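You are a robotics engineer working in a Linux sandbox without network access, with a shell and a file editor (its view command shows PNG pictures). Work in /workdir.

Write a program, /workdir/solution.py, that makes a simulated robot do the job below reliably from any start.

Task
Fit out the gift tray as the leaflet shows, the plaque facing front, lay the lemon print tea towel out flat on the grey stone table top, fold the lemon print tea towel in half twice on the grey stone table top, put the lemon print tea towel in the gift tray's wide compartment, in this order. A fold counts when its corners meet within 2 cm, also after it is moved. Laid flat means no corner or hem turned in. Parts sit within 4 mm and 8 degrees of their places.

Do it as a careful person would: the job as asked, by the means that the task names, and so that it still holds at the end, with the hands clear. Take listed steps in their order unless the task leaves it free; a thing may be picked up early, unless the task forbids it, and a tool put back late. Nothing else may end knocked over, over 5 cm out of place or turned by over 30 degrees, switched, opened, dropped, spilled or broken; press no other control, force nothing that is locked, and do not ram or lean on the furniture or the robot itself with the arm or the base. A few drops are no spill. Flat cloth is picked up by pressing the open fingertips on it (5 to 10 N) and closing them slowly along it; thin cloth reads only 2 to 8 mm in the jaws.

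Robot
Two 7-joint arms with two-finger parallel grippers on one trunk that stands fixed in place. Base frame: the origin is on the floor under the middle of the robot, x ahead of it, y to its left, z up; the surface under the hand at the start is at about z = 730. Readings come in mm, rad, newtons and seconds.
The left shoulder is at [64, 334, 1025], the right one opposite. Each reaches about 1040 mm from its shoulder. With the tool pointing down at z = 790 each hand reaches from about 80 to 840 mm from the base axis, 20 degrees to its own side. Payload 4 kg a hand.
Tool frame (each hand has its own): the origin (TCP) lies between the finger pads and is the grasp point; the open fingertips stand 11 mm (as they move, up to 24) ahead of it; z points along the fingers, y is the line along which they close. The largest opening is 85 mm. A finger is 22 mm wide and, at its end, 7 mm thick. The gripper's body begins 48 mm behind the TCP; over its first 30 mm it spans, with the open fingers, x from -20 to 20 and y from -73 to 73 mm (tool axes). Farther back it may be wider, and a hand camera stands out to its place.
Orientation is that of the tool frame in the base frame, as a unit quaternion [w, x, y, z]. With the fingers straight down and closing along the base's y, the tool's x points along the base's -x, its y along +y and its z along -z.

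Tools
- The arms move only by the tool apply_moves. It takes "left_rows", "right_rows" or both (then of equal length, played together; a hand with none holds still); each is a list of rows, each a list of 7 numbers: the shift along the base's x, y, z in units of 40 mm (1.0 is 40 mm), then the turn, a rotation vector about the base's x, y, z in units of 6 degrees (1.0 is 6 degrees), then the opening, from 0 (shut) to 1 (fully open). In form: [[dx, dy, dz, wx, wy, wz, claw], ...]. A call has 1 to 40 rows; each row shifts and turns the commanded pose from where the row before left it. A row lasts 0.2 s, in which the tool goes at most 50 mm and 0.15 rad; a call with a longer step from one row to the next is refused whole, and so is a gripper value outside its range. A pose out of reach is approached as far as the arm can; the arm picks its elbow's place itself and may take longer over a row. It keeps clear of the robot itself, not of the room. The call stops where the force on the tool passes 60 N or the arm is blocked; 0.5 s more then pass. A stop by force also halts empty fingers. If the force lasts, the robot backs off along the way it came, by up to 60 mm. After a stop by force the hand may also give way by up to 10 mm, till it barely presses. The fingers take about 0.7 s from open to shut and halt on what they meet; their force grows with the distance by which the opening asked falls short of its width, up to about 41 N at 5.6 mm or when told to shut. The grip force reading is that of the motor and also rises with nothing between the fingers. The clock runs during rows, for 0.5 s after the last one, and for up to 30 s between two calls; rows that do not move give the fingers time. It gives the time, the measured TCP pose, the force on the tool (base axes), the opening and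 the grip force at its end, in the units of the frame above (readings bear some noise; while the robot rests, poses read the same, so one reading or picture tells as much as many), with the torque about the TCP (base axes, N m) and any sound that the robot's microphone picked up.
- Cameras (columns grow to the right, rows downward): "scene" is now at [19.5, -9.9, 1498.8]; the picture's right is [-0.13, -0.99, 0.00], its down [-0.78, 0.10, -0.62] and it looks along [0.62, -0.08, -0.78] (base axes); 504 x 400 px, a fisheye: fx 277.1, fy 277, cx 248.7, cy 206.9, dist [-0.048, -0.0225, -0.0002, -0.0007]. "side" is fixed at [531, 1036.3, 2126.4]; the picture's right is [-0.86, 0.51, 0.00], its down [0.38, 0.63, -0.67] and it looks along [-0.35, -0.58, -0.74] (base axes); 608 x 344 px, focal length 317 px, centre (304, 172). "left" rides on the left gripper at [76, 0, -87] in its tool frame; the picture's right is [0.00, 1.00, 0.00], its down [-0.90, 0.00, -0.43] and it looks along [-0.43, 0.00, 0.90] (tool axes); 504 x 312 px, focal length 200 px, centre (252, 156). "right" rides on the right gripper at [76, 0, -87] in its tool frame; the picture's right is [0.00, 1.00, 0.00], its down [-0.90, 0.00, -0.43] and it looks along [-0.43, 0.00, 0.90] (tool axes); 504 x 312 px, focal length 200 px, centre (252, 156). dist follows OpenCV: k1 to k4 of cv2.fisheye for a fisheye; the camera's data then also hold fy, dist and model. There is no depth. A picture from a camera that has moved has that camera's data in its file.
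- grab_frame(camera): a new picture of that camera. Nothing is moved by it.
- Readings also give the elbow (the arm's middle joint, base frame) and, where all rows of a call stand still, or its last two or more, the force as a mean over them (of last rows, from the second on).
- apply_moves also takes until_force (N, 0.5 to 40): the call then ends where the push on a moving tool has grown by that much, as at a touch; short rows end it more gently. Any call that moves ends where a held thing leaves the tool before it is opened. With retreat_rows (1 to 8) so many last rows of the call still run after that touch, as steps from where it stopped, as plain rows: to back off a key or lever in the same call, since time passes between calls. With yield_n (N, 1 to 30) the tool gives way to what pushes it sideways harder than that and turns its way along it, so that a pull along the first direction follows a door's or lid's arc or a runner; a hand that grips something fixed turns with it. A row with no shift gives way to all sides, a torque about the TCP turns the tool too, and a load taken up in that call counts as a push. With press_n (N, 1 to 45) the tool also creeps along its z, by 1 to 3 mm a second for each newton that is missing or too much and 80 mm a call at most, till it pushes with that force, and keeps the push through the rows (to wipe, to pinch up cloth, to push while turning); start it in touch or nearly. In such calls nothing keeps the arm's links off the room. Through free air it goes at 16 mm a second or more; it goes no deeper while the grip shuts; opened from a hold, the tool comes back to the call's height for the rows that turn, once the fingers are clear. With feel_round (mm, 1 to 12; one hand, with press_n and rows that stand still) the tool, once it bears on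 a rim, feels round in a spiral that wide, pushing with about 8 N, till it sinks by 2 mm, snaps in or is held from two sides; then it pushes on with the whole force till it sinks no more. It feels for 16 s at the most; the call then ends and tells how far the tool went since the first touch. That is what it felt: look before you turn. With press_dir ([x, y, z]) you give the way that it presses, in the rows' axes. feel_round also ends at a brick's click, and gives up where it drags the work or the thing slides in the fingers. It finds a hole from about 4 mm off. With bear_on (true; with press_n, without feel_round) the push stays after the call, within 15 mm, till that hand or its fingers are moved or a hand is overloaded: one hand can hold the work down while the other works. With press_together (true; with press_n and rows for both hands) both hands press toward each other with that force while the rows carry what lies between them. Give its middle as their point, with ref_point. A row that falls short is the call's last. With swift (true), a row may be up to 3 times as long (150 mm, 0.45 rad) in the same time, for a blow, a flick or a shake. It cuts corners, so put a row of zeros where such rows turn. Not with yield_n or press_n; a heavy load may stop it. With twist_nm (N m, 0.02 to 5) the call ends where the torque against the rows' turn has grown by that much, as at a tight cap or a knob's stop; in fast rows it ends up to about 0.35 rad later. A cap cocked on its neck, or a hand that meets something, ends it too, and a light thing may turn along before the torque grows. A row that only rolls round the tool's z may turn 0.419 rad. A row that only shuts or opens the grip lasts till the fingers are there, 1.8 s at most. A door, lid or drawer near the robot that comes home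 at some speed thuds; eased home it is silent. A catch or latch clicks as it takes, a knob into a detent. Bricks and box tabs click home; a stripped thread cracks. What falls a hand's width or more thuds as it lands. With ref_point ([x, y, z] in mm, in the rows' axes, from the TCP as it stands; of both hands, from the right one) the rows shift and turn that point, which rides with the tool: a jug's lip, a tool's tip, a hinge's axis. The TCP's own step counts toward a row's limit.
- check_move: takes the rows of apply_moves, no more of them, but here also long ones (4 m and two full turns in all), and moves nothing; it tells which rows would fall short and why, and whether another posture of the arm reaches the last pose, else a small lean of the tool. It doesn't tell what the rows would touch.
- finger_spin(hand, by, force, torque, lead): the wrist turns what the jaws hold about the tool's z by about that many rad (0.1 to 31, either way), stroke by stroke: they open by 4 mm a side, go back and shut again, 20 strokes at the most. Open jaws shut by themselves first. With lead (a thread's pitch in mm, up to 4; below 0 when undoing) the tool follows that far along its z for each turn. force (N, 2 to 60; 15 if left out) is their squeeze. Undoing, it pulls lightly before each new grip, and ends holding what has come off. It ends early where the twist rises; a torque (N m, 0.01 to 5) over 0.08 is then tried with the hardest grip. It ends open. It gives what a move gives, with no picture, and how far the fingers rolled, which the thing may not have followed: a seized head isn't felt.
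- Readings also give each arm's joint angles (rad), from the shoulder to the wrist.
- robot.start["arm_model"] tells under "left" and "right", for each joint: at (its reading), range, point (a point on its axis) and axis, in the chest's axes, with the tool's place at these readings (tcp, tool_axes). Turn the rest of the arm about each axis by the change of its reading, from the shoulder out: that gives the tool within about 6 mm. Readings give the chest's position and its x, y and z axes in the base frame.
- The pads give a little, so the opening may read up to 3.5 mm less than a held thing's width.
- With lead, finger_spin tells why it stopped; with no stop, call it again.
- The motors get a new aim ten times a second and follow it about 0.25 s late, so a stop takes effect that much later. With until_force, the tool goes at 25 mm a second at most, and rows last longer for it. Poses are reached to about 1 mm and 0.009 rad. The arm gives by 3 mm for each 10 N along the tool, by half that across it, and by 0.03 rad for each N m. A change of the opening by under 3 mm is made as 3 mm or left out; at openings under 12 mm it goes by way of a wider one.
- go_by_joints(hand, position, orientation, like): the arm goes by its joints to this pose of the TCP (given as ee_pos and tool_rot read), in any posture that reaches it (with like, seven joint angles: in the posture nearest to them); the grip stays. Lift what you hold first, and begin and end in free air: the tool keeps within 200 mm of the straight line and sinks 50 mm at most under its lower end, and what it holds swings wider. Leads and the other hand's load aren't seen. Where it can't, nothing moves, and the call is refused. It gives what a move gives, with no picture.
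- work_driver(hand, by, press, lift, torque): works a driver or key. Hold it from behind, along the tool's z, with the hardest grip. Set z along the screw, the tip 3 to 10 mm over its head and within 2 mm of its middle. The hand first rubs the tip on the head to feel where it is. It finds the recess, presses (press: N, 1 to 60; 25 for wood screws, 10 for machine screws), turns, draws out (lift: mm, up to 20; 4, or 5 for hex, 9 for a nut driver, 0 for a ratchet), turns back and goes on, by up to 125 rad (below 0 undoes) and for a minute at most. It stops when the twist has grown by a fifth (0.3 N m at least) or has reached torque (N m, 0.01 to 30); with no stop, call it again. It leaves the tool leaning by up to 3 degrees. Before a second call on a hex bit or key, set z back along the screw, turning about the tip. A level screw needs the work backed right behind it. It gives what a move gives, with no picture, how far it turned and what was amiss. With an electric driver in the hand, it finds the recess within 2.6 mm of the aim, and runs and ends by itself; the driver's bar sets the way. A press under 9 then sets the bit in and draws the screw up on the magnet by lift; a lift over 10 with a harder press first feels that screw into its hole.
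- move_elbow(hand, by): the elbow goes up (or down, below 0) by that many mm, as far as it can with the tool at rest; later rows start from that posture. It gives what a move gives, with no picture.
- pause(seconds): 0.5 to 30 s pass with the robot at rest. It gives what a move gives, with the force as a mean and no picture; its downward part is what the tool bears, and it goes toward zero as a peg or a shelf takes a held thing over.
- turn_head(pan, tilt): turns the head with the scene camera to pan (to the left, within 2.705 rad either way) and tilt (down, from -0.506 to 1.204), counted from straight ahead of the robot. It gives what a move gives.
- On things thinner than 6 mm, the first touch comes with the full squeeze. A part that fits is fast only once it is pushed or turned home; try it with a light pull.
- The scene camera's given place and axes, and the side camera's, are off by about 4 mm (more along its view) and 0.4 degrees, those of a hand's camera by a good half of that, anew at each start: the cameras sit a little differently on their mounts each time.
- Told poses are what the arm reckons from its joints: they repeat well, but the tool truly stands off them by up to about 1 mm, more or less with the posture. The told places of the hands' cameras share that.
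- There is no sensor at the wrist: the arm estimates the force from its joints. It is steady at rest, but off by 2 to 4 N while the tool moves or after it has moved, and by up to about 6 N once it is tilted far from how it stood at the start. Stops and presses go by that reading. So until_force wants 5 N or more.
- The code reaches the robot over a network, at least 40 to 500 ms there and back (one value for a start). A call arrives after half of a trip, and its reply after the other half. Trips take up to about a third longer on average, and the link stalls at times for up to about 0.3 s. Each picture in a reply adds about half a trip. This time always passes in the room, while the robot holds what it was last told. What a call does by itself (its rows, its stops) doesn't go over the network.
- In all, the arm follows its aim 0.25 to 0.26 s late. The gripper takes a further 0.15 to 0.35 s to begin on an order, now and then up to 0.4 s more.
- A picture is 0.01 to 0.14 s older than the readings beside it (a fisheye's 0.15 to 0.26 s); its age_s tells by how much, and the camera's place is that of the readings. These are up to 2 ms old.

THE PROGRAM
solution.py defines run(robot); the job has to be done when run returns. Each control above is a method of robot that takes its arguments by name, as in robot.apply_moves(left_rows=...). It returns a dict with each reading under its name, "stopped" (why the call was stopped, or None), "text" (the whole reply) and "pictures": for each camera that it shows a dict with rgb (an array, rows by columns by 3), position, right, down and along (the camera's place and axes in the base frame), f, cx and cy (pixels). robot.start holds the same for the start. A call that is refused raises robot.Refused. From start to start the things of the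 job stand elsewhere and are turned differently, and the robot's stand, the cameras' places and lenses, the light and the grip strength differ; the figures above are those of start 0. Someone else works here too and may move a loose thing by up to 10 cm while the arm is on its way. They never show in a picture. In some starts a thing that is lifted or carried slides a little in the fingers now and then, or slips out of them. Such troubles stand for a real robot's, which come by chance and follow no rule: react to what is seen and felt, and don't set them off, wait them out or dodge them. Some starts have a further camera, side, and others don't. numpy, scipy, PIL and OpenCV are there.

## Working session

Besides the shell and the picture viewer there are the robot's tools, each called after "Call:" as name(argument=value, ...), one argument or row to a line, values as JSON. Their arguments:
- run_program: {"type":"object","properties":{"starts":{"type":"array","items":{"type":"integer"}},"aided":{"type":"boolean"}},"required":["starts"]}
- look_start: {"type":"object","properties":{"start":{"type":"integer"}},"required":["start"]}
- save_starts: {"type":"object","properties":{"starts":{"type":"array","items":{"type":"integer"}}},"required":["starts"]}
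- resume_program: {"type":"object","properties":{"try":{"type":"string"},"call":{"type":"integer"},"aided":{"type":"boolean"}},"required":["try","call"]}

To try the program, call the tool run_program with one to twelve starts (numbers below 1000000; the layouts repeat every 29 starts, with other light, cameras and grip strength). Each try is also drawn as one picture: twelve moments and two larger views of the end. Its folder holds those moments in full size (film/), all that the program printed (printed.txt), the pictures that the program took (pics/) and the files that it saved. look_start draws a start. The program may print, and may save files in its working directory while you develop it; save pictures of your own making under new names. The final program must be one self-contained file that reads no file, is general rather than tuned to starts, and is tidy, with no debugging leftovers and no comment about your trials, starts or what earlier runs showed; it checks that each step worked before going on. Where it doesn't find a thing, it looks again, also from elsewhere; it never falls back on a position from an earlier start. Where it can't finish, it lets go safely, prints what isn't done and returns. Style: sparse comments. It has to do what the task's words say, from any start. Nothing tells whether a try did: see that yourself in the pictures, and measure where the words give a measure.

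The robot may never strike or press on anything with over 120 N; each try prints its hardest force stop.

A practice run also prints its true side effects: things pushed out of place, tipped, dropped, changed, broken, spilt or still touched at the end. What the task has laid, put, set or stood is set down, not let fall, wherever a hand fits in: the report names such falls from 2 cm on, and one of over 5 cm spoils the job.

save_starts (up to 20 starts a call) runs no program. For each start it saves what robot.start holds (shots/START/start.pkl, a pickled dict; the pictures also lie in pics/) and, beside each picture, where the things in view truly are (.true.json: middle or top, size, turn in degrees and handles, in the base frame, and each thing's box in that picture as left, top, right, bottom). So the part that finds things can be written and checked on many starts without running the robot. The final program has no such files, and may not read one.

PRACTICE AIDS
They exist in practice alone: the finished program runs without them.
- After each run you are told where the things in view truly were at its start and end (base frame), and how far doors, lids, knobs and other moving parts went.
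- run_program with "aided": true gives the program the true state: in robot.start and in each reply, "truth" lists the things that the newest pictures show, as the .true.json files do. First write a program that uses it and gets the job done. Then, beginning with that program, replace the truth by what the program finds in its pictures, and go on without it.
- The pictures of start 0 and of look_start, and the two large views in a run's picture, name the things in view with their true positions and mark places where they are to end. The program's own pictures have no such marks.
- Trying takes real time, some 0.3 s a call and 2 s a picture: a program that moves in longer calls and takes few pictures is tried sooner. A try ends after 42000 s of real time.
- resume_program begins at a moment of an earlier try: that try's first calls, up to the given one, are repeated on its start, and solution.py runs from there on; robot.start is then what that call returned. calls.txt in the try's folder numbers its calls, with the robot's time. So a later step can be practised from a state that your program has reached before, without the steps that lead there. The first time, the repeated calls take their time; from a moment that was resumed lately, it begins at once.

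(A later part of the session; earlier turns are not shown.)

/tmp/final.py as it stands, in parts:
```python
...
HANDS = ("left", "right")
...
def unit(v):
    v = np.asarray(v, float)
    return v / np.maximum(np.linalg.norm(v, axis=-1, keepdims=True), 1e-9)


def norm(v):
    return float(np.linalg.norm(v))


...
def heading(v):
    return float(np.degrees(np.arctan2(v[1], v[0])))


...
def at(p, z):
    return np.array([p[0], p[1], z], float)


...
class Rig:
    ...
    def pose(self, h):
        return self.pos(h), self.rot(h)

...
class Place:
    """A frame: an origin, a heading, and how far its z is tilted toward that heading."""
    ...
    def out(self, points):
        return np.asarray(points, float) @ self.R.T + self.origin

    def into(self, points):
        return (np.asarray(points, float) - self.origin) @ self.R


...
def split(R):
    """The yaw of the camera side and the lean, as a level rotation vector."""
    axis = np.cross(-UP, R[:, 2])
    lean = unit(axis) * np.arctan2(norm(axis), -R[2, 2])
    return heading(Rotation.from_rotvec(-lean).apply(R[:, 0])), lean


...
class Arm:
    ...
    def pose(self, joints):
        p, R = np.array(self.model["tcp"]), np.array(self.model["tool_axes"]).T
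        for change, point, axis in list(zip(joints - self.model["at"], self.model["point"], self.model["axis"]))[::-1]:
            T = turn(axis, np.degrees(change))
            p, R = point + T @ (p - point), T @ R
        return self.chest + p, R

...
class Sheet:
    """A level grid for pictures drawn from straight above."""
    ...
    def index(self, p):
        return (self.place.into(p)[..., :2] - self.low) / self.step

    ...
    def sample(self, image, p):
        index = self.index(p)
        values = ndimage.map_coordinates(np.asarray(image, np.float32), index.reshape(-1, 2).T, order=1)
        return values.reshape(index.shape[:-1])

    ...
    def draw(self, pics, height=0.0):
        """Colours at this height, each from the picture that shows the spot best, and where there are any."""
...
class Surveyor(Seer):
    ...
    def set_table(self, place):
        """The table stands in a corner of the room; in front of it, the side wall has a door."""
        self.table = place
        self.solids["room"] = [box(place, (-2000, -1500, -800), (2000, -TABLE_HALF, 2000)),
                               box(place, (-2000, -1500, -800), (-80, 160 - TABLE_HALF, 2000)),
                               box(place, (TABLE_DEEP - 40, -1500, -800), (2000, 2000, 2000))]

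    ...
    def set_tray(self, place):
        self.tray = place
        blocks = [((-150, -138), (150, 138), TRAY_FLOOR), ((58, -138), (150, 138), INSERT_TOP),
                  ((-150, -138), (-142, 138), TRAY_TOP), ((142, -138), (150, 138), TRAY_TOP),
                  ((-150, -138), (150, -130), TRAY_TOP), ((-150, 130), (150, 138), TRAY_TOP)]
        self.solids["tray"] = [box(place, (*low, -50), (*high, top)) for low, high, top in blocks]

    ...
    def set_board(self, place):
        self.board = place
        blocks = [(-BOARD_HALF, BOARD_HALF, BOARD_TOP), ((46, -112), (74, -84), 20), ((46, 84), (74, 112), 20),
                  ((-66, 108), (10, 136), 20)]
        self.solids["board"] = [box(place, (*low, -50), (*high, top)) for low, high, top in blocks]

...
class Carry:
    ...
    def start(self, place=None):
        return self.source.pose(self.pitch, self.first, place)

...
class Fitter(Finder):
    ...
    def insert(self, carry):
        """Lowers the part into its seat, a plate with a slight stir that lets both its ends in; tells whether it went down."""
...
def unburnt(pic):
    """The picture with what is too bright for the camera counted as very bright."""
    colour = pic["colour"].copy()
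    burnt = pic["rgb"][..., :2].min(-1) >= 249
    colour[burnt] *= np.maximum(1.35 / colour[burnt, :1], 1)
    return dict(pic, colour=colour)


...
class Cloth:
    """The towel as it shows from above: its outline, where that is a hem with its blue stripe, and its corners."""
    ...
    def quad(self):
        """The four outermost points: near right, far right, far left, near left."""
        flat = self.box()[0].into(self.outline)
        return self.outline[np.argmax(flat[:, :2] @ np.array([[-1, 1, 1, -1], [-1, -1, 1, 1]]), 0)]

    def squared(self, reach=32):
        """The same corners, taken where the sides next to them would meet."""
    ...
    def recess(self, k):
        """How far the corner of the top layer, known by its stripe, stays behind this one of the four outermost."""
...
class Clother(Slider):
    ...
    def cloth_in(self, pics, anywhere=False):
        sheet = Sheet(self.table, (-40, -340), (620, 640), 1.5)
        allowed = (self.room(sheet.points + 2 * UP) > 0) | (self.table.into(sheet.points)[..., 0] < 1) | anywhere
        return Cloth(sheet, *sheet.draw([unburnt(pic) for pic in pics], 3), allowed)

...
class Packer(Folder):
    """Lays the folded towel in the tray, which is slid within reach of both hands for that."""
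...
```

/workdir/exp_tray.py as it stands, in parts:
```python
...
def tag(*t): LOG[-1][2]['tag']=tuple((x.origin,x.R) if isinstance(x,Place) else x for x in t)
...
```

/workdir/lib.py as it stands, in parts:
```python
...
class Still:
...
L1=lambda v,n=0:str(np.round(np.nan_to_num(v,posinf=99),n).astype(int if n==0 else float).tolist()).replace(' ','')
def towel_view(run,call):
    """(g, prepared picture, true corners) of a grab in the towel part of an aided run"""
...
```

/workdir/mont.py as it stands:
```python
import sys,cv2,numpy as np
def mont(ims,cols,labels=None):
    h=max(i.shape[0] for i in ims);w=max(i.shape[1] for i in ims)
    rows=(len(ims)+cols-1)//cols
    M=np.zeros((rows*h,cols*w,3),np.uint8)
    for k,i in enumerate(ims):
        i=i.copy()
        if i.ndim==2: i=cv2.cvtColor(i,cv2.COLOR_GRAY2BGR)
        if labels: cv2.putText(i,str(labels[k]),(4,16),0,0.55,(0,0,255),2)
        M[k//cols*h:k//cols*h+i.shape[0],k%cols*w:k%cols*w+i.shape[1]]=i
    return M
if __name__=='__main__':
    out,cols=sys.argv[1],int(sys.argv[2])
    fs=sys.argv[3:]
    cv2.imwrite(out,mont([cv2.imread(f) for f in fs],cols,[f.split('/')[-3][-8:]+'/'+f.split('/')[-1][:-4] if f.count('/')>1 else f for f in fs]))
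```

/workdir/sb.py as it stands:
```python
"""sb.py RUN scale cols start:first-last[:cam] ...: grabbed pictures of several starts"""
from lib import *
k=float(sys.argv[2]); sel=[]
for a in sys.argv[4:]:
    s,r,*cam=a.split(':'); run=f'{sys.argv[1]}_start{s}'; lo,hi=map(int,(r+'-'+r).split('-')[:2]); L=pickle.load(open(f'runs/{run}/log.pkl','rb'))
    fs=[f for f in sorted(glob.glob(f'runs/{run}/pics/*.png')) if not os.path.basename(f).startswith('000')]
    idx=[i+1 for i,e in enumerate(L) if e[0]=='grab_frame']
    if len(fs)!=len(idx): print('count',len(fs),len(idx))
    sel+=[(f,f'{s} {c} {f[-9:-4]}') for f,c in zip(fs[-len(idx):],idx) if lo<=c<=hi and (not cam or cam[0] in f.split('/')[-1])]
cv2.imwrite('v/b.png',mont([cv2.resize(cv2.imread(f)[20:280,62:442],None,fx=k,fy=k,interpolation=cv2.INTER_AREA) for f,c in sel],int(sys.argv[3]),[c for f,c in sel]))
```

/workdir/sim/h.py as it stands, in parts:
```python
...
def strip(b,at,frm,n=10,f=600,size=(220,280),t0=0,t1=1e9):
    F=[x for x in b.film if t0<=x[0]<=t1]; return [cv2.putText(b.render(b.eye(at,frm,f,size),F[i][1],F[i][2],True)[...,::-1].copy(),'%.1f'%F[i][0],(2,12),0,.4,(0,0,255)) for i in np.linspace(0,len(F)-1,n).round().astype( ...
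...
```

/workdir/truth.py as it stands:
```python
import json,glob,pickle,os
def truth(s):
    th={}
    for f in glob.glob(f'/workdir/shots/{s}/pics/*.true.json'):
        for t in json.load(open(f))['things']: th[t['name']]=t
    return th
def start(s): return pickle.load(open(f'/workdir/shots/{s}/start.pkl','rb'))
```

View /workdir/v/b.png

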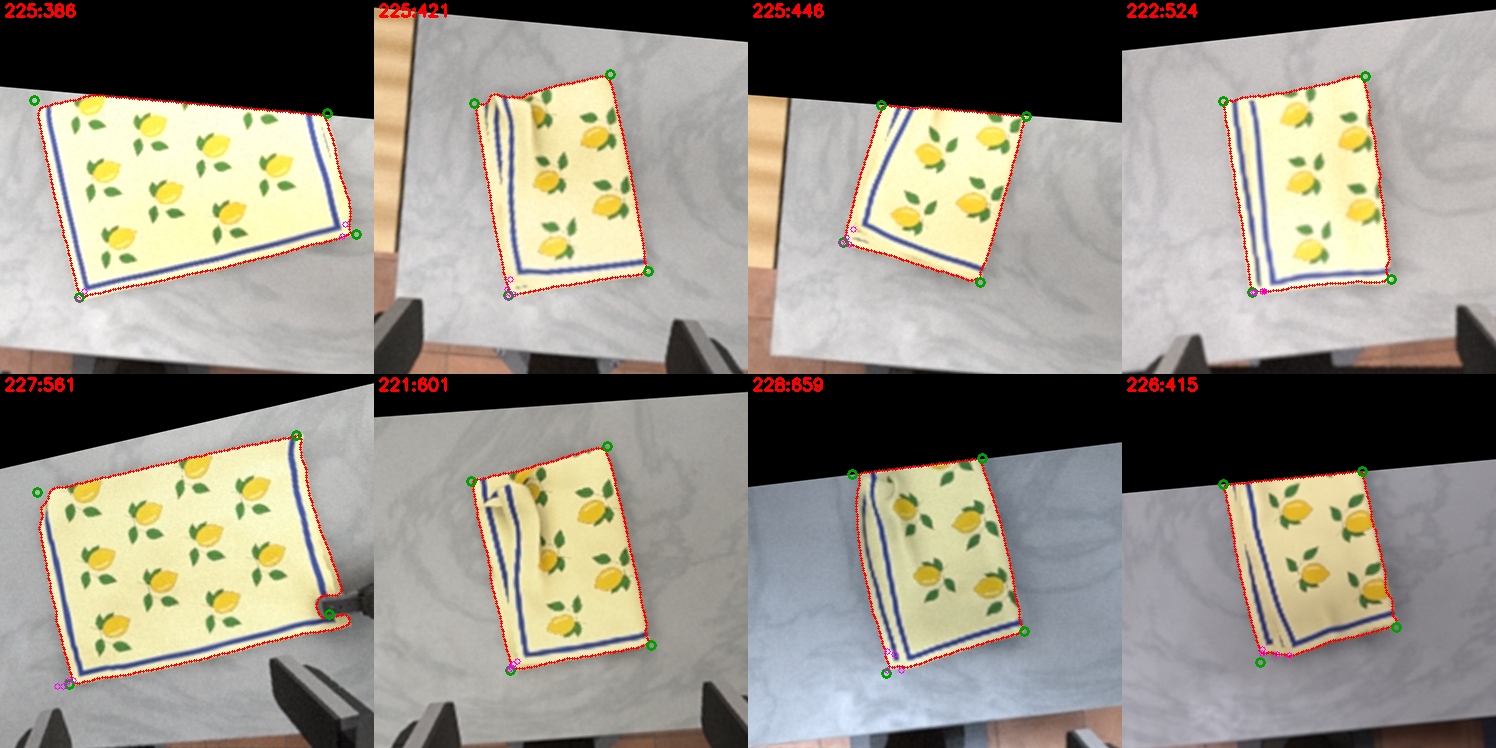

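```bash
cd /workdir && for s in 217 225 227; do echo $s $(ls runs/084_start$s/pics/*.png | wc -l) $(grep -c grab_frame runs/084_start$s/calls.txt); done; tail -3 runs/084_start227/calls.txt; ls runs/084_start227/pics | tail -5; grep -n grab_frame runs/084_start227/calls.txt | tail -4; cat t77.py; cat t63.py
```

```text
217 81 77
225 87 83
227 134 130
967 2547.4 s apply_moves
968 2549.3 s turn_head
969 2549.6 s grab_frame
988_scene.png
997_right.json
997_right.png
999_right.json
999_right.png
943:943 2493.4 s grab_frame
954:954 2517.4 s grab_frame
965:965 2544.4 s grab_frame
969:969 2549.6 s grab_frame
from lib import *
import re
ims=[];labs=[]
for f in sorted(glob.glob('runs/0[78]*_start*/out.txt')):
    run=f.split('/')[1]
    if int(run[:3]) in range(75,82): continue
    T=open(f).read()
    if 'traced' not in T: continue
    L=pickle.load(open(f'runs/{run}/log.pkl','rb'))
    for m in re.finditer(r'\nS\d+l a=[\d.]+ n=\d.* c=(\d+)',T):
        c=int(m[1]); g,pic,C=towel_view(run,c); cl=g.cloth_in([pic]); g.aim={h:g.pose(h) for h in HANDS}; tip=at(g.tip('right'),733)
        k=max(i for i in range(c) if L[i][1].get('press_n')==8); w=[e[2]['left_gripper_width'] for e in L[k:k+5] if 'left_gripper_width' in e[2]][:2]
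        _,b,cc,d=cl.squared(); out=unit(b-cc); 
        # flap frame: hem from b (fold) to a
        fl=Flap([b,d+(b-cc)],[cc,d]); out,al=fl.out,fl.along
        near2=C[np.argsort(np.linalg.norm(C-tip,axis=1))[:2]]; near2=near2[np.argsort(near2[:,2])]
        ms=[round((cl.rim(tip+30*out-s*al,-out)-tip)@out) for s in (35,50,70)]
        f2=re.search(r'FOLD2 (\S+) .*gap (\d+)|X f2',T[m.end():])
        print(run[:3],run[-3:],c,'w',w,'meas',ms,'true out',np.round((near2-tip)@out).astype(int),'along',np.round((near2-tip)@al).astype(int),f2 and f2.groups())
"""t63.py RUN_startN first last: true corners and fingertips per call, in the frame of the last pack"""
from lib import *
L=pickle.load(open(f'runs/{sys.argv[1]}/log.pkl','rb')); a,b=int(sys.argv[2]),int(sys.argv[3])
S=next((e[2]['state'] for e in L[b-1:] if 'state' in e[2]),{}); fr=Place(*(S.get(sys.argv[4] if len(sys.argv)>4 else 'pack') or ([0,0,730],0)))
for i in range(a,b+1):
    n,ar,r,_=L[i-1]; o=[o for o in r.get('truth') or [] if 'towel' in o['name']]
    if n=='apply_moves' and o:
        tips=[(lambda p,R:fr.into(p+TIP*R[:,2]))(*rpose(r,h)) for h in HANDS]
        print(i,''.join(k[0]+str(len(v)) if 'rows' in k else k[0].upper() for k,v in ar.items()),L1(fr.into(o[0]['own_corners'])),L1(tips),r['left_gripper_width'],r['right_gripper_width'])
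```

```bash
cd /workdir && python3 - <<'E'
import re
for f in ('lib.py','sb.py'):
    t=open(f).read()
    t=re.sub(r"sorted\(glob\.glob\((f'[^']*pics/\*\.png')\)\)",r"sorted(glob.glob(\1),key=lambda f:int(os.path.basename(f).split('_')[0]))",t); open(f,'w').write(t)
E
python3 sb.py 084 1 4 217:435 218:696 225:474 227:928 217:422 227:916 221:626 225:462; python3 t63.py 084_start225 463 475 tray; python3 t63.py 084_start217 423 436 tray;  python3 t63.py 084_start227 901 916; python3 t63.py 084_start221 611 626
```

```text
463 l3 [[-512,-76,28],[-505,-70,24],[-512,-84,13],[-516,-79,27]] [[-488,-60,11],[-447,100,5]] 4.5 4.5
466 l32r32 [[-17,-100,227],[-12,-91,224],[-12,-109,218],[-20,-104,227]] [[0,-76,210],[1,91,209]] 3.8 3.8
467 l17r17 [[-109,-101,47],[-104,-92,43],[-105,-110,37],[-111,-105,47]] [[-95,-76,30],[-95,89,28]] 4.5 3.8
468 l8 [[-123,-96,33],[-111,-86,33],[-123,-105,10],[-124,-99,32]] [[-130,-83,91],[-95,90,29]] 26.2 3.8
469 l2r2 [[-123,-96,34],[-111,-86,33],[-124,-107,9],[-124,-100,32]] [[-130,-83,91],[-94,90,29]] 44.4 44.4
470 l4r4 [[-123,-96,34],[-111,-86,33],[-124,-107,9],[-124,-100,32]] [[-130,-83,181],[-95,90,119]] 44.4 44.4
471 l5r5 [[-123,-96,34],[-111,-86,33],[-124,-107,9],[-124,-100,32]] [[-240,-82,111],[16,90,109]] 44.4 44.4
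472 l15 [[-123,-96,34],[-111,-86,33],[-124,-107,9],[-124,-100,32]] [[-673,81,300],[16,90,109]] 85.0 44.4
473 r9 [[-123,-96,34],[-111,-86,33],[-124,-107,9],[-124,-100,32]] [[-672,81,299],[-46,-61,232]] 85.0 85.0
475 r5 [[-123,-96,34],[-111,-86,33],[-124,-107,9],[-124,-100,32]] [[-672,81,300],[-10,-125,276]] 85.0 85.0
423 l3 [[-493,-65,28],[-497,-67,29],[-495,-69,26],[-491,-73,21]] [[-470,-52,12],[-429,110,6]] 4.3 3.6
426 l31r31 [[-17,-95,228],[-20,-99,229],[-19,-100,227],[-14,-102,221]] [[-1,-76,211],[0,90,210]] 4.3 3.6
427 l17r17 [[-109,-97,49],[-112,-101,50],[-111,-102,48],[-107,-104,41]] [[-96,-77,31],[-94,90,29]] 4.3 3.6
428 l8 [[-126,-94,13],[-133,-96,11],[-131,-98,7],[-123,-102,7]] [[-129,-83,92],[-94,90,30]] 26.5 3.6
429 l2r2 [[-125,-95,13],[-132,-97,12],[-131,-99,7],[-123,-102,7]] [[-129,-83,92],[-94,90,30]] 44.5 44.5
430 l4r4 [[-125,-95,13],[-132,-97,12],[-131,-99,7],[-123,-102,7]] [[-130,-83,182],[-95,90,120]] 43.9 44.5
431 l5r5 [[-125,-95,13],[-132,-97,12],[-131,-99,7],[-123,-102,7]] [[-240,-85,111],[15,92,110]] 44.5 44.5
432 l17 [[-125,-95,13],[-132,-97,12],[-131,-99,7],[-123,-102,7]] [[-769,34,300],[16,93,110]] 85.1 44.5
434 r9 [[-125,-95,13],[-132,-97,12],[-131,-99,7],[-123,-102,7]] [[-768,34,300],[-46,-62,234]] 85.1 85.1
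436 r4 [[-125,-95,13],[-132,-97,12],[-131,-99,7],[-123,-102,7]] [[-768,34,301],[2,-103,276]] 85.1 85.1
901 l13 [[-111,75,1],[-115,76,3],[-103,80,3],[-106,69,9]] [[8,100,57],[-57,-24,252]] 68.3 85.1
903 r9 [[-111,75,1],[-115,76,3],[-103,80,3],[-106,69,9]] [[7,100,57],[88,60,26]] 68.3 78.4
904 r1U [[-111,75,1],[-115,76,3],[-103,80,3],[-106,69,9]] [[7,100,57],[88,60,-9]] 68.3 78.4
905 r38PP [[-112,75,1],[-115,76,3],[-104,79,3],[-107,69,9]] [[7,100,57],[88,65,-2]] 68.3 57.5
906 r3 [[-117,72,1],[-121,73,3],[-109,78,3],[-112,66,9]] [[7,100,57],[81,64,12]] 68.3 15.6
907 l4 [[-117,72,1],[-121,73,3],[-109,78,3],[-110,67,10]] [[13,52,27],[82,64,12]] 85.1 2.3
908 r4 [[-117,72,1],[-121,73,3],[-109,78,3],[-109,67,10]] [[13,52,27],[65,64,63]] 85.1 2.3
909 l5 [[-106,76,1],[-109,77,3],[-100,80,3],[-102,69,8]] [[21,12,29],[65,64,64]] 68.3 2.3
910 l8r8 [[-110,73,1],[-112,75,3],[-102,79,3],[-104,69,8]] [[17,27,21],[82,64,11]] 36.3 2.3
911 r1U [[-109,73,1],[-111,75,3],[-101,79,4],[-103,69,8]] [[17,27,20],[82,65,7]] 36.3 2.3
912 l10 [[-159,44,2],[-163,43,5],[-105,76,13],[-110,66,25]] [[-81,43,19],[82,64,7]] 33.6 2.3
913 l8 [[-160,48,1],[-166,48,4],[-108,83,28],[-110,71,31]] [[-81,53,9],[82,64,7]] 6.0 2.3
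915 l3 [[-155,60,3],[-162,59,10],[-107,84,51],[-111,74,53]] [[-81,54,31],[82,64,7]] 4.4 2.3
611 l13 [[-107,76,4],[-103,71,12],[-110,78,1],[-110,82,3]] [[15,103,57],[-58,-23,252]] 68.4 85.3
613 r9 [[-107,76,4],[-103,71,12],[-110,78,1],[-110,82,3]] [[15,102,57],[93,62,26]] 68.4 78.3
614 r1U [[-107,76,4],[-103,71,12],[-110,78,1],[-110,82,3]] [[15,102,57],[94,63,-9]] 68.4 78.3
615 r38PP [[-107,76,4],[-103,71,13],[-110,78,1],[-110,82,3]] [[15,102,57],[95,65,-3]] 68.4 57.1
616 r3 [[-105,76,4],[-101,71,14],[-109,79,1],[-108,83,3]] [[15,102,57],[89,66,13]] 68.4 6.7
617 l4 [[-102,78,4],[-98,72,14],[-107,80,1],[-105,84,2]] [[21,54,27],[89,65,13]] 85.3 2.0
618 r4 [[-106,77,4],[-102,71,14],[-110,79,1],[-109,83,2]] [[21,54,27],[73,65,65]] 85.3 2.0
619 l5 [[-105,77,4],[-101,71,13],[-109,79,1],[-107,84,2]] [[27,14,29],[73,65,65]] 68.4 2.0
620 l8r8 [[-102,78,5],[-100,71,15],[-109,79,1],[-102,84,2]] [[24,28,21],[89,65,13]] 36.5 2.0
621 r1U [[-101,78,4],[-99,72,16],[-109,79,1],[-100,85,2]] [[24,28,21],[90,66,9]] 36.5 2.0
622 l11 [[-109,95,25],[-108,85,34],[-154,84,6],[-101,97,29]] [[-75,47,20],[89,66,9]] 33.1 2.0
623 l8 [[-109,95,27],[-108,78,40],[-153,89,1],[-102,97,31]] [[-75,57,10],[89,65,9]] 4.1 2.0
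625 l3 [[-108,95,48],[-105,75,65],[-146,97,1],[-101,97,53]] [[-75,58,32],[89,66,9]] 3.5 2.0
```

View /workdir/v/b.png

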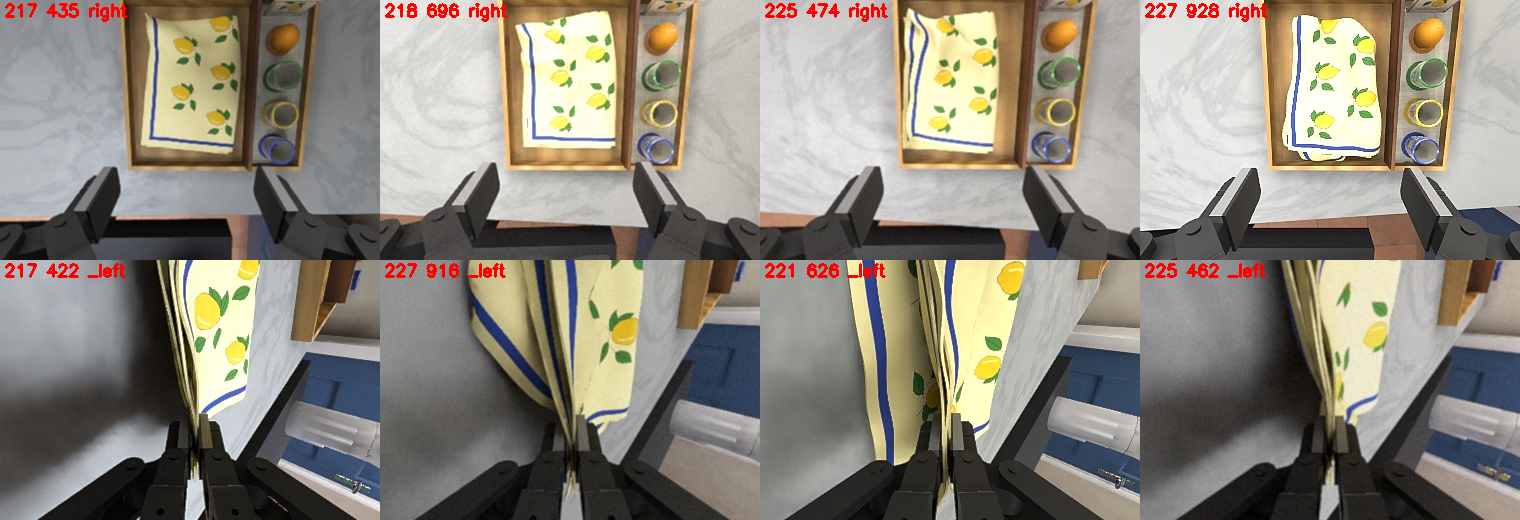

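```bash
cd /workdir && cat > t83.py <<'E'
from lib import *
import re
def cases(tag):
    for f in sorted(glob.glob('runs/0[678]*_start*/out.txt')):
        run=f.split('/')[1]; T=open(f).read()
        if tag not in T or int(run[:3])<68: continue
        L=pickle.load(open(f'runs/{run}/log.pkl','rb'))
        for m in re.finditer(r'\n *'+tag+r' .*c=(\d+)',T):
            c=int(m[1]); fr=[c]
            if L[c-1][0]!='grab_frame': continue
            k=c-1
            while tag[:4]=='FOLD' and k>c-8 and not (L[k-1][0]=='apply_moves' and ('left_rows' in L[k-1][1] or 'press_n' in L[k-1][1])):
                if L[k-1][0]=='grab_frame' and L[k-1][1]['camera']=='right' and L[k-1][2]['right_ee_pos'][2]>980 if 'right_ee_pos' in L[k-1][2] else L[k-1][0]=='grab_frame': fr.insert(0,k)
                k-=1
            try: V=[towel_view(run,k) for k in fr]
            except Exception as e: continue
            yield run,c,V[-1][0],[v[1] for v in V],V[-1][2],m[0].strip()
if __name__=='__main__':
    D={t:list(cases(t)) for t in ('FOLD1','FOLD2','TRAY','has_all')}
    for v in D.values():
        for x in v:
            g=x[2]
    pickle.dump({t:[(run,c,dict(now=g.now,**{k:(getattr(g,k).origin,getattr(g,k).yaw) for k in ('table','tray','board','pack') if getattr(g,k)}),pics,C,m) for run,c,g,pics,C,m in v] for t,v in D.items()},open('checks.pkl','wb'))
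    print({t:len(v) for t,v in D.items()})
E
time python3 t83.py; cat > t84.py <<'E'
from lib import *
D=pickle.load(open('checks.pkl','rb'))
def each(tag):
    for run,c,S,pics,C,m in D[tag]:
        g=Packer(Still(start(int(run.split('start')[1].split('_')[0])%29))); g.now=S['now']; g.aim={h:g.pose(h) for h in HANDS}
        g.set_table(Place(*S['table'])); g.set_tray(Place(*S['tray'])); g.set_board(Place(*S['board'])); g.pack='pack' in S and Place(*S['pack'])
        yield run[:3]+'_'+run.split('start')[1][:3],c,g,pics,C
def gap(C): return np.linalg.norm(C[:,None]-C,axis=2).max()
if __name__=='__main__':
  for n,c,g,pics,C in each('FOLD2'):
    cl=g.cloth_in(pics); q=cl.squared(); fr=Place(at(q[3],730),heading(q[2]-q[3]))
    if gap(C)<45: print(n,c,'gap %2.0f %2.0f'%(gap(C),gap(C[:,:2])),'rec %2.0f'%norm(cl.recess(3)),L1((fr.into(C)*[1,-1,1])[np.argsort(C[:,2])]))
E
python3 t84.py
```

```text
{'FOLD1': 55, 'FOLD2': 76, 'TRAY': 25, 'has_all': 9}
068_66 17 gap 11  9 rec  2 [[2,2,1],[-3,-1,3],[0,-5,4],[-3,3,10]]
069_66 3 gap 11  9 rec  1 [[2,2,1],[-2,-1,3],[0,-5,4],[-2,3,10]]
069_66 10 gap 11  9 rec  2 [[0,4,1],[-3,2,3],[-1,-3,4],[-4,6,10]]
070_145 730 gap 22 21 rec 21 [[-1,13,1],[8,0,4],[8,-1,5],[-2,17,13]]
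070_145 735 gap 22 21 rec 21 [[-1,14,1],[8,1,4],[9,0,5],[-1,18,13]]
070_145 761 gap 23 21 rec 21 [[-1,15,1],[8,2,3],[8,1,5],[-1,20,14]]
070_147 333 gap 36 35 rec 27 [[8,19,1],[16,-1,1],[2,32,6],[19,17,7]]
070_147 727 gap 12 12 rec 11 [[4,14,1],[4,3,3],[9,7,4],[11,5,5]]
070_147 732 gap 12 12 rec 11 [[4,14,1],[3,2,3],[8,7,4],[11,5,5]]
070_147 757 gap 12 11 rec 11 [[5,12,1],[5,0,3],[12,3,5],[10,5,5]]
070_150 528 gap 10  9 rec 11 [[3,2,2],[0,-2,4],[-3,7,6],[-4,7,8]]
070_151 675 gap 15 11 rec 17 [[7,3,1],[3,7,2],[6,13,13],[9,2,13]]
070_152 334 gap 16 14 rec 16 [[8,-3,1],[0,9,5],[8,2,5],[2,10,7]]
070_152 339 gap 16 14 rec 16 [[8,-3,1],[0,9,5],[8,2,5],[2,10,7]]
070_152 364 gap 16 15 rec 15 [[8,-2,1],[0,10,5],[7,4,5],[1,12,7]]
070_153 381 gap 29 28 rec 24 [[2,5,1],[-3,0,3],[18,-6,4],[25,0,6]]
070_153 384 gap 29 28 rec 26 [[3,5,1],[-2,1,3],[19,-5,4],[26,0,6]]
070_153 393 gap 28 28 rec 24 [[1,8,1],[-3,4,3],[18,-3,4],[25,3,6]]
070_155 377 gap 37 36 rec 42 [[11,-2,1],[2,9,4],[9,0,5],[-1,32,7]]
071_152 52 gap 38 38 rec 34 [[9,-1,1],[-6,34,3],[9,6,5],[8,7,15]]
071_152 77 gap 36 36 rec 32 [[7,0,1],[-8,33,3],[7,5,5],[6,6,15]]
074_181 447 gap 30 30 rec 17 [[27,20,1],[3,3,1],[1,7,6],[6,13,12]]
074_182 640 gap 25 21 rec 31 [[5,2,3],[12,15,17],[14,20,18],[13,3,23]]
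074_183 435 gap 28 17 rec 18 [[11,-2,1],[5,0,3],[13,-4,9],[22,3,25]]
074_183 650 gap 29 16 rec 11 [[9,0,1],[7,-4,1],[5,1,7],[10,13,25]]
074_183 677 gap 29 16 rec 11 [[6,-1,1],[4,-5,1],[2,-1,7],[6,11,25]]
074_185 312 gap 12 11 rec 11 [[10,2,1],[0,1,3],[6,-3,4],[0,7,6]]
074_185 338 gap 12 12 rec 11 [[11,3,1],[1,1,3],[7,-3,4],[2,8,6]]
074_186 343 gap 32 32 rec 19 [[3,-3,1],[27,19,1],[1,7,7],[10,14,17]]
074_186 575 gap 29 29 rec 13 [[3,-2,1],[23,19,1],[4,-2,6],[20,-3,13]]
074_186 598 gap 29 29 rec 12 [[1,-4,1],[20,18,1],[1,-4,6],[16,-3,13]]
074_187 362 gap 19 11 rec 15 [[1,5,1],[3,1,2],[2,7,8],[8,11,17]]
074_187 371 gap 19 12 rec 15 [[-1,6,1],[1,2,2],[0,8,5],[7,12,16]]
074_188 372 gap  9  8 rec  9 [[-2,4,1],[-2,3,3],[-1,5,6],[5,7,7]]
074_188 395 gap  9  7 rec  9 [[-3,4,1],[-2,3,3],[-2,5,6],[4,6,7]]
074_190 348 gap 11  9 rec 14 [[3,4,1],[0,-5,2],[-1,-4,6],[6,0,9]]
074_190 371 gap 11 10 rec 11 [[-1,3,1],[-5,-5,2],[-6,-5,6],[3,0,8]]
074_191 366 gap 13 12 rec 16 [[7,0,1],[2,-1,3],[5,2,4],[3,12,6]]
074_191 390 gap 13 12 rec 13 [[3,-1,1],[-1,-1,3],[2,1,4],[-1,11,6]]
074_192 433 gap 13 13 rec 18 [[17,8,1],[4,6,2],[10,-1,3],[12,7,7]]
074_192 605 gap 17 10 rec 15 [[1,7,1],[6,0,2],[10,3,4],[10,9,16]]
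074_192 616 gap 18 10 rec 14 [[8,-1,1],[2,5,1],[12,2,4],[11,8,16]]
080_181 199 gap 24 23 rec 24 [[26,19,1],[5,8,3],[4,11,6],[10,19,16]]
080_181 444 gap 31 30 rec 19 [[21,2,4],[23,29,4],[7,3,7],[6,14,8]]
082_196 394 gap 13 11 rec 14 [[4,7,1],[2,1,3],[3,5,9],[13,5,10]]
082_196 419 gap 11 11 rec 13 [[3,8,1],[2,0,3],[4,5,5],[12,4,7]]
082_201 509 gap 10  7 rec  7 [[10,6,1],[9,1,3],[5,2,4],[9,3,11]]
082_204 417 gap 44 44 rec 49 [[0,9,1],[-1,1,2],[1,33,4],[-4,45,6]]
084_217 381 gap 13 12 rec 14 [[4,8,1],[1,5,2],[4,2,6],[13,6,7]]
084_217 406 gap 12 11 rec 16 [[6,7,1],[3,4,2],[6,1,6],[15,4,6]]
084_218 642 gap 10  9 rec  8 [[1,7,1],[-2,0,4],[-2,4,6],[2,8,8]]
084_218 667 gap 10  9 rec  5 [[2,8,1],[-2,2,4],[-1,5,5],[3,10,8]]
084_219 346 gap  7  7 rec 11 [[8,4,1],[3,6,2],[8,2,4],[6,6,6]]
084_219 369 gap  6  5 rec  9 [[6,2,1],[2,5,2],[6,2,4],[5,5,6]]
084_221 601 gap 16 13 rec 17 [[3,2,1],[2,-1,3],[6,4,4],[9,9,13]]
084_221 610 gap 15 12 rec 16 [[1,2,1],[1,-2,3],[4,5,4],[7,9,12]]
084_222 524 gap 15 14 rec 20 [[-1,2,1],[0,0,2],[-1,12,6],[-2,14,7]]
084_222 774 gap 32 31 rec 31 [[0,19,1],[7,-3,1],[20,2,1],[-1,24,9]]
084_224 458 gap 13 12 rec 12 [[5,6,1],[2,5,3],[12,2,10],[2,8,10]]
084_224 488 gap 12 12 rec 13 [[7,6,1],[4,5,3],[13,2,10],[3,9,10]]
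084_225 421 gap 25 20 rec 14 [[0,6,1],[-2,-2,3],[7,0,4],[17,6,18]]
084_225 446 gap 25 21 rec 17 [[0,8,1],[-1,0,3],[7,2,4],[18,7,18]]
084_226 415 gap 32 32 rec 31 [[13,5,1],[9,4,3],[0,34,5],[4,20,7]]
084_227 561 gap 20 20 rec 30 [[3,7,1],[5,0,8],[7,13,10],[7,19,11]]
084_227 876 gap 13 13 rec 13 [[7,2,1],[3,1,3],[15,-2,4],[11,8,9]]
084_227 900 gap 13 13 rec 11 [[6,2,1],[2,1,3],[14,-3,3],[11,8,9]]
084_228 659 gap 27 27 rec 17 [[25,5,1],[0,17,2],[3,1,3],[19,12,3]]
real	0m35.539s
user	0m32.212s
sys	0m2.788s
```

```bash
cd /workdir && cat > t85.py <<'E'
from t84 import *
def vertex(self,k):
    corner, after, _, before = np.roll(self.squared(), -k, 0)
    ways=unit([before - corner, after - corner]); s=np.arange(-10,75.)
    grid=np.stack(np.meshgrid(s,s,indexing='ij'),-1)
    stripe=self.sheet.sample(self.stripe,corner+grid@ways)
    best=[]
    # L-shaped match: both legs 22 mm long, any of a few angles
    legs=[]
    for ax in (0,1):
        l=[]
        for t in (-.3,-.15,0,.15,.3):
            d=ways[ax]+t*ways[1-ax]
            l.append(np.mean([self.sheet.sample(self.stripe,corner+grid@ways+r*d) for r in range(0,28,3)],0))
        legs.append(np.max(l,0))
    sc=np.minimum(*legs); ok=sc>min(0.8,sc.max()-.05)
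    if sc.max()<.6: return np.array([99,99.]),stripe
    p=grid[ok]; v=p[p.sum(1)>p.sum(1).max()-2].mean(0)
    return v-13,stripe
def tray_cloth(g,pic):
    sheet = Sheet(g.tray, (-330, -260), (200, 260), 1.5)
    c=Cloth(sheet, *sheet.draw([unburnt(pic)], 12), True); return c,np.linalg.norm(c.quad() - g.tray.out([-141, -128, 0]), axis=1).argmin()
if __name__=='__main__':
 for tag in ('FOLD2','TRAY'):
  R=[]
  for n,c,g,pics,C in each(tag):
    try: cl,k=(g.cloth_in(pics),3) if tag=='FOLD2' else tray_cloth(g,pics[-1])
    except Trouble: continue
    q=np.roll(cl.squared(),-k,0); W=unit([q[3]-q[0],q[1]-q[0]]); top=C[C[:,2].argmax()]
    v,_=vertex(cl,k)
    R.append((gap(C),'%s %d g%2.0f r%2.0f v%2.0f %s %s'%(n,c,gap(C),min(99,norm(cl.recess(k))),norm(v),L1(v),L1(np.r_[W@(top-q[0]),top[2]-730]))))
  R=[r[1] for r in sorted(R)]
  for i in range(0,len(R),2): print(*['%-52s'%r for r in R[i:i+2]])
E
python3 t85.py
```

```text
084_219 369 g 6 r 9 v 9 [6,7] [5,5,6]                084_219 346 g 7 r11 v10 [7,7] [6,6,6]               
074_188 372 g 9 r 9 v 8 [5,6] [5,6,7]                074_188 395 g 9 r 9 v 7 [4,6] [4,6,7]               
070_150 528 g10 r11 v 7 [1,7] [-4,7,8]               084_218 667 g10 r 5 v 6 [1,6] [3,10,8]              
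084_218 642 g10 r 8 v 5 [3,4] [2,8,8]                082_201 509 g10 r 7 v 9 [8,4] [9,3,11]              
074_190 348 g11 r14 v12 [9,7] [6,0,9]                068_66 17 g11 r 2 v 4 [0,4] [-3,3,10]               
069_66 3 g11 r 1 v 4 [1,4] [-2,3,10]                 074_190 371 g11 r11 v 9 [7,6] [3,0,8]               
069_66 10 g11 r 2 v 4 [0,4] [-4,6,10]                082_196 419 g11 r13 v12 [11,5] [12,4,7]             
070_147 757 g12 r11 v10 [9,5] [12,4,5]               074_185 312 g12 r11 v11 [2,11] [0,7,6]              
084_217 406 g12 r16 v15 [14,5] [15,4,6]              074_185 338 g12 r11 v12 [4,11] [2,8,6]              
084_224 488 g12 r13 v11 [7,8] [13,2,10]              070_147 727 g12 r11 v10 [8,5] [11,5,5]              
070_147 732 g12 r11 v 9 [7,5] [11,5,5]               084_224 458 g13 r12 v11 [5,10] [12,2,10]            
084_227 900 g13 r11 v10 [6,8] [11,8,9]               084_217 381 g13 r14 v14 [12,6] [13,6,7]             
074_192 433 g13 r18 v14 [11,10] [12,7,7]             084_227 876 g13 r13 v11 [7,8] [11,8,9]              
074_191 366 g13 r16 v15 [2,15] [3,12,6]              074_191 390 g13 r13 v15 [0,15] [-1,11,6]            
082_196 394 g13 r14 v12 [10,6] [13,5,10]             084_222 524 g15 r20 v17 [0,16] [-2,14,7]            
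070_151 675 g15 r17 v15 [6,14] [9,2,13]              084_221 610 g15 r16 v12 [6,11] [7,9,12]             
070_152 334 g16 r16 v15 [3,14] [2,10,7]              070_152 339 g16 r16 v14 [4,14] [2,10,7]             
070_152 364 g16 r15 v14 [4,13] [1,12,7]              084_221 601 g16 r17 v13 [5,12] [9,9,13]             
074_192 605 g17 r15 v12 [9,9] [10,9,16]              074_192 616 g18 r14 v12 [9,9] [11,8,16]             
074_187 371 g19 r15 v12 [6,10] [7,12,16]             074_187 362 g19 r15 v13 [7,11] [8,11,17]            
084_227 561 g20 r30 v23 [7,22] [7,19,11]             070_145 730 g22 r21 v18 [0,18] [-2,17,13]           
070_145 735 g22 r21 v19 [0,18] [-1,18,13]            070_145 761 g23 r21 v18 [0,18] [-1,19,14]           
080_181 199 g24 r24 v16 [6,15] [10,19,16]            084_225 421 g25 r14 v17 [15,8] [17,6,18]            
074_182 640 g25 r31 v27 [13,24] [13,3,23]            084_225 446 g25 r17 v19 [17,9] [18,8,18]            
084_228 659 g27 r17 v18 [0,18] [3,1,3]               070_153 393 g28 r24 v24 [24,4] [25,3,6]             
074_183 435 g28 r18 v15 [14,6] [22,2,25]             070_153 381 g29 r24 v23 [23,2] [25,-1,6]            
070_153 384 g29 r26 v25 [24,4] [26,0,6]              074_186 575 g29 r13 v12 [12,2] [20,-3,13]           
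074_183 677 g29 r11 v 9 [2,9] [6,10,25]              074_186 598 g29 r12 v11 [11,2] [16,-3,13]           
074_183 650 g29 r11 v11 [1,11] [10,12,25]            074_181 447 g30 r17 v13 [3,12] [6,13,12]            
080_181 444 g31 r19 v15 [3,15] [6,14,8]              084_222 774 g32 r31 v24 [-1,24] [-1,24,9]           
084_226 415 g32 r31 v31 [2,31] [4,21,7]              074_186 343 g32 r19 v16 [5,16] [10,14,17]           
070_147 333 g36 r27 v24 [16,18] [19,18,7]            071_152 77 g36 r32 v33 [-4,33] [6,6,15]             
070_155 377 g37 r42 v35 [2,34] [-1,32,7]             071_152 52 g38 r34 v34 [-3,34] [8,7,15]             
082_204 417 g44 r49 v41 [3,41] [-4,45,6]             084_221 634 g45 r31 v32 [32,3] [40,3,13]            
082_193 376 g52 r10 v15 [-2,15] [36,-11,4]           070_151 853 g84 r 7 v61 [9,60] [17,20,40]           
070_151 841 g85 r48 v61 [8,60] [17,15,36]            070_151 844 g85 r44 v62 [8,61] [17,15,36]           
070_151 873 g87 r65 v 4 [4,2] [-2,63,30]             070_151 893 g88 r64 v 7 [6,-4] [-3,64,29]           
070_152 386 g125 r 4 v 5 [4,4] [18,112,14]           070_152 406 g129 r 2 v 2 [2,0] [9,114,12]           
074_188 421 g11 r12 v12 [8,10] [7,10,13]             084_217 435 g11 r 8 v 8 [5,7] [4,6,13]              
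074_186 623 g12 r 7 v 7 [6,4] [9,-1,17]              084_224 517 g12 r13 v13 [1,13] [-1,11,16]           
074_185 363 g13 r14 v14 [4,13] [4,11,12]             082_196 447 g13 r10 v11 [4,10] [5,10,14]            
084_218 696 g13 r11 v11 [8,8] [5,9,12]               074_190 397 g14 r13 v13 [9,10] [5,1,13]             
084_219 399 g14 r18 v16 [14,9] [14,8,12]             074_192 642 g15 r13 v11 [4,10] [6,11,18]            
070_153 419 g15 r13 v13 [9,10] [9,9,12]              070_147 784 g24 r10 v11 [10,4] [14,0,11]            
074_187 396 g27 r28 v23 [10,21] [13,18,20]           074_187 399 g27 r28 v21 [12,18] [12,17,20]          
074_183 702 g30 r 9 v 9 [1,9] [9,13,29]              084_225 474 g34 r16 v18 [16,8] [7,3,34]             
071_152 109 g35 r32 v30 [-1,30] [14,0,11]            071_152 112 g35 r31 v29 [-1,29] [14,-1,11]          
084_221 637 g45 r99 v140 [99,99] [4,-701,13]         074_191 416 g48 r15 v13 [9,10] [12,9,12]            
070_145 788 g54 r69 v22 [0,22] [3,8,16]              084_227 928 g81 r13 v14 [10,11] [17,14,26]          
068_66 36 g204 r13 v 7 [-3,-6] [6,-4,17]             074_187 409 g413 r99 v140 [99,99] [287,300,12]      
071_152 122 g416 r99 v40 [24,32] [51,412,6]         
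```

```bash
cd /workdir && cat > t86.py <<'E'
from t84 import *
ims=[];labs=[]; want=sys.argv[2:]
for n,c,g,pics,C in each(sys.argv[1]):
    if '%s:%d'%(n[4:],c) not in want: continue
    cl=g.cloth_in(pics); im=np.clip(cl.colour*150,0,255).astype(np.uint8)[...,::-1].copy(); ix=lambda p:tuple(int(v) for v in np.round(cl.sheet.index(p)[::-1]))
    for p in cl.squared(): cv2.circle(im,ix(p),3,(0,160,0),1)
    for p in C: cv2.circle(im,ix(p),2,(255,0,255),-1)
    i,j=np.maximum(cl.sheet.index(cl.middle).astype(int)-[115,135],0); ims.append(cv2.resize(im[i:i+230,j:j+270][::-1,::-1],None,fx=1.3,fy=1.3)); labs.append('%s %d'%(n,c)); print(n,c,L1(g.pack.into(C)))
cv2.imwrite('v/b.png',mont(ims,4,labs))
E
python3 t86.py FOLD1 218:355 223:442 226:824 222:740 226:365 226:379 228:598 228:623; python3 t63.py 084_start223 420 440;  python3 t63.py 084_start226 808 822; python3 t63.py 084_start226 366 391
```

```text
084_218 355 [[-98,-172,6],[-106,-162,1],[-122,151,1],[-127,142,3]]
084_222 740 [[-118,-157,1],[-115,-149,4],[-127,162,1],[-110,154,1]]
084_223 442 [[-144,-142,1],[-104,-156,1],[-125,153,5],[-98,148,1]]
084_226 365 [[-131,158,3],[-125,154,1],[-126,-159,1],[-130,-157,2]]
084_226 379 [[-121,131,3],[-114,129,1],[-76,-185,1],[-74,-183,3]]
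084_226 824 [[-92,-177,1],[-136,-143,1],[-121,172,1],[-117,130,10]]
084_228 598 [[-122,-158,1],[-127,-159,3],[-131,154,8],[-121,155,1]]
084_228 623 [[-80,-178,1],[-83,-180,2],[-124,132,8],[-116,134,1]]
421 r11 [[192,307,1],[88,-120,1],[-212,-65,4],[-113,361,15]] [[155,396,300],[93,-16,108]] 85.2 50.4
423 l12 [[192,307,1],[88,-120,1],[-212,-65,4],[-113,361,15]] [[-124,255,109],[93,-16,108]] 50.4 50.4
425 r5l5 [[192,307,1],[88,-120,1],[-212,-65,4],[-113,361,15]] [[-147,147,27],[118,92,26]] 50.4 50.4
426 r1U [[192,307,1],[88,-120,1],[-212,-65,4],[-113,361,15]] [[-147,148,28],[118,91,0]] 50.4 50.4
427 l1U [[192,307,1],[88,-120,1],[-212,-65,4],[-113,361,15]] [[-147,148,0],[118,91,0]] 50.4 50.4
428 r15l15PP [[177,301,1],[104,-96,1],[-200,-48,4],[-128,339,17]] [[-148,145,3],[121,94,3]] 2.8 1.6
429 l15r15 [[125,93,15],[130,71,73],[-159,136,38],[-168,164,46]] [[-149,148,247],[116,93,245]] 2.8 1.6
430 l40r40 [[-189,-145,1],[-160,-155,1],[-192,148,6],[-140,136,1]] [[-99,138,160],[-102,-136,159]] 2.8 1.6
431 l12r12 [[-141,-141,1],[-104,-156,1],[-121,154,5],[-95,149,1]] [[87,137,3],[85,-135,3]] 2.8 1.6
432 l2r2 [[-144,-142,1],[-104,-156,1],[-125,153,5],[-98,148,1]] [[87,137,4],[86,-135,4]] 26.0 25.6
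433 l4r4 [[-144,-142,1],[-104,-156,1],[-125,153,5],[-98,148,1]] [[87,138,92],[84,-135,90]] 26.0 25.6
434 l3r3 [[-144,-142,1],[-104,-156,1],[-125,153,5],[-98,148,1]] [[111,245,106],[59,-243,105]] 26.0 25.6
435 l13 [[-144,-142,1],[-104,-156,1],[-125,153,5],[-98,148,1]] [[154,396,297],[60,-242,105]] 85.2 25.6
437 r14 [[-144,-142,1],[-104,-156,1],[-125,153,5],[-98,148,1]] [[155,396,296],[-63,16,249]] 85.2 85.2
439 r6 [[-144,-142,1],[-104,-156,1],[-125,153,5],[-98,148,1]] [[155,396,296],[-162,113,248]] 85.2 85.2
440 r1 [[-144,-142,1],[-104,-156,1],[-125,153,5],[-98,148,1]] [[155,396,297],[-152,91,229]] 85.2 85.2
809 l11 [[100,-193,1],[164,247,1],[-137,304,1],[-200,-138,5]] [[-130,186,108],[92,-86,107]] 50.4 50.4
810 r5l5 [[100,-193,1],[164,247,1],[-137,304,1],[-200,-138,5]] [[-154,78,27],[117,21,25]] 50.4 50.4
811 r1U [[100,-193,1],[164,247,1],[-137,304,1],[-200,-138,5]] [[-155,79,27],[118,21,0]] 50.4 50.4
812 l1U [[100,-193,1],[164,247,1],[-137,304,1],[-200,-138,5]] [[-154,79,0],[116,21,0]] 50.4 50.4
813 r15l15PP [[111,-160,1],[168,232,2],[-147,277,1],[-193,-120,7]] [[-153,75,3],[118,26,3]] 3.3 2.9
814 l15r15 [[142,10,55],[116,38,21],[-189,95,40],[-157,63,44]] [[-155,78,247],[117,23,246]] 2.9 2.4
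815 l40r40 [[-162,-167,1],[-186,-137,1],[-173,177,1],[-180,138,5]] [[-104,140,162],[-102,-140,159]] 2.9 2.4
816 l12r12 [[-91,-177,2],[-136,-143,1],[-119,172,1],[-116,129,11]] [[86,139,4],[88,-140,4]] 2.9 2.4
817 l2r2 [[-92,-177,1],[-136,-143,1],[-121,172,1],[-117,130,10]] [[86,139,4],[88,-140,5]] 25.5 26.4
818 l4r4 [[-92,-177,1],[-136,-143,1],[-121,172,1],[-117,130,10]] [[86,141,93],[87,-141,91]] 25.5 26.4
819 l3r3 [[-92,-177,1],[-136,-143,1],[-121,172,1],[-117,130,10]] [[110,248,107],[63,-248,106]] 25.5 26.4
820 l15 [[-92,-177,1],[-136,-143,1],[-121,172,1],[-117,130,10]] [[102,316,297],[62,-248,106]] 85.1 26.4
821 r15 [[-92,-177,1],[-136,-143,1],[-121,172,1],[-117,130,10]] [[102,316,296],[-62,7,250]] 85.1 84.7
366 r16 [[-131,158,3],[-125,154,1],[-126,-159,1],[-130,-157,2]] [[104,316,296],[1,-181,57]] 85.1 68.0
368 l17 [[-131,158,3],[-125,154,1],[-126,-159,1],[-130,-157,2]] [[71,-135,24],[1,-181,57]] 61.2 68.0
369 l1U [[-131,158,3],[-125,154,1],[-126,-159,1],[-130,-157,2]] [[72,-135,-3],[0,-181,57]] 61.2 68.0
370 l17PP [[-115,146,3],[-109,141,1],[-116,-171,1],[-114,-170,3]] [[50,-139,3],[1,-181,57]] 3.5 68.0
371 l11 [[-121,131,3],[-114,129,1],[-76,-185,1],[-74,-183,3]] [[107,-136,47],[1,-181,57]] 29.7 68.0
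372 l7r7 [[-121,131,3],[-114,129,1],[-76,-185,1],[-74,-183,3]] [[132,-29,103],[-24,-289,110]] 29.7 68.0
373 l18 [[-121,131,3],[-114,129,1],[-76,-185,1],[-74,-183,3]] [[101,317,293],[-24,-289,109]] 84.7 68.0
374 l1 [[-121,131,3],[-114,129,1],[-76,-185,1],[-74,-183,3]] [[87,297,273],[-24,-289,109]] 84.7 68.0
375 l3 [[-121,131,3],[-114,129,1],[-76,-185,1],[-74,-183,3]] [[105,315,301],[-24,-289,110]] 84.7 68.0
376 r11 [[-121,131,3],[-114,129,1],[-76,-185,1],[-74,-183,3]] [[105,314,300],[-61,8,253]] 84.7 84.7
378 r6 [[-121,131,3],[-114,129,1],[-76,-185,1],[-74,-183,3]] [[105,314,300],[-154,116,252]] 84.7 84.7
380 r17 [[-121,131,3],[-114,129,1],[-76,-185,1],[-74,-183,3]] [[105,314,300],[49,-188,56]] 84.7 68.0
382 l19 [[-121,131,3],[-114,129,1],[-76,-185,1],[-74,-183,3]] [[117,-135,29],[49,-189,57]] 60.7 68.0
383 l1U [[-121,131,3],[-114,129,1],[-76,-185,1],[-74,-183,3]] [[116,-134,-3],[49,-189,57]] 60.7 68.0
384 l17PP [[-120,128,3],[-114,126,1],[-73,-186,1],[-70,-185,3]] [[91,-139,4],[49,-189,57]] 6.8 68.0
385 l5 [[-120,129,3],[-113,127,1],[-75,-185,1],[-72,-184,3]] [[68,-125,58],[49,-189,56]] 6.8 68.0
386 r9 [[-120,129,3],[-113,127,1],[-75,-185,1],[-72,-184,3]] [[69,-125,58],[43,-117,28]] 6.8 68.0
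387 r8l8 [[-120,129,3],[-113,127,1],[-74,-185,1],[-72,-183,3]] [[88,-135,9],[40,-131,20]] 6.8 36.1
388 l1U [[-120,129,3],[-113,127,1],[-75,-185,1],[-72,-183,3]] [[88,-136,7],[40,-131,19]] 6.4 36.1
389 r10 [[-120,130,3],[-113,128,1],[-80,-178,19],[-77,-177,21]] [[86,-135,7],[-52,-147,18]] 6.4 32.8
390 r8 [[-120,129,3],[-113,127,1],[-78,-182,15],[-77,-176,24]] [[86,-135,7],[-50,-158,8]] 6.4 2.9
```

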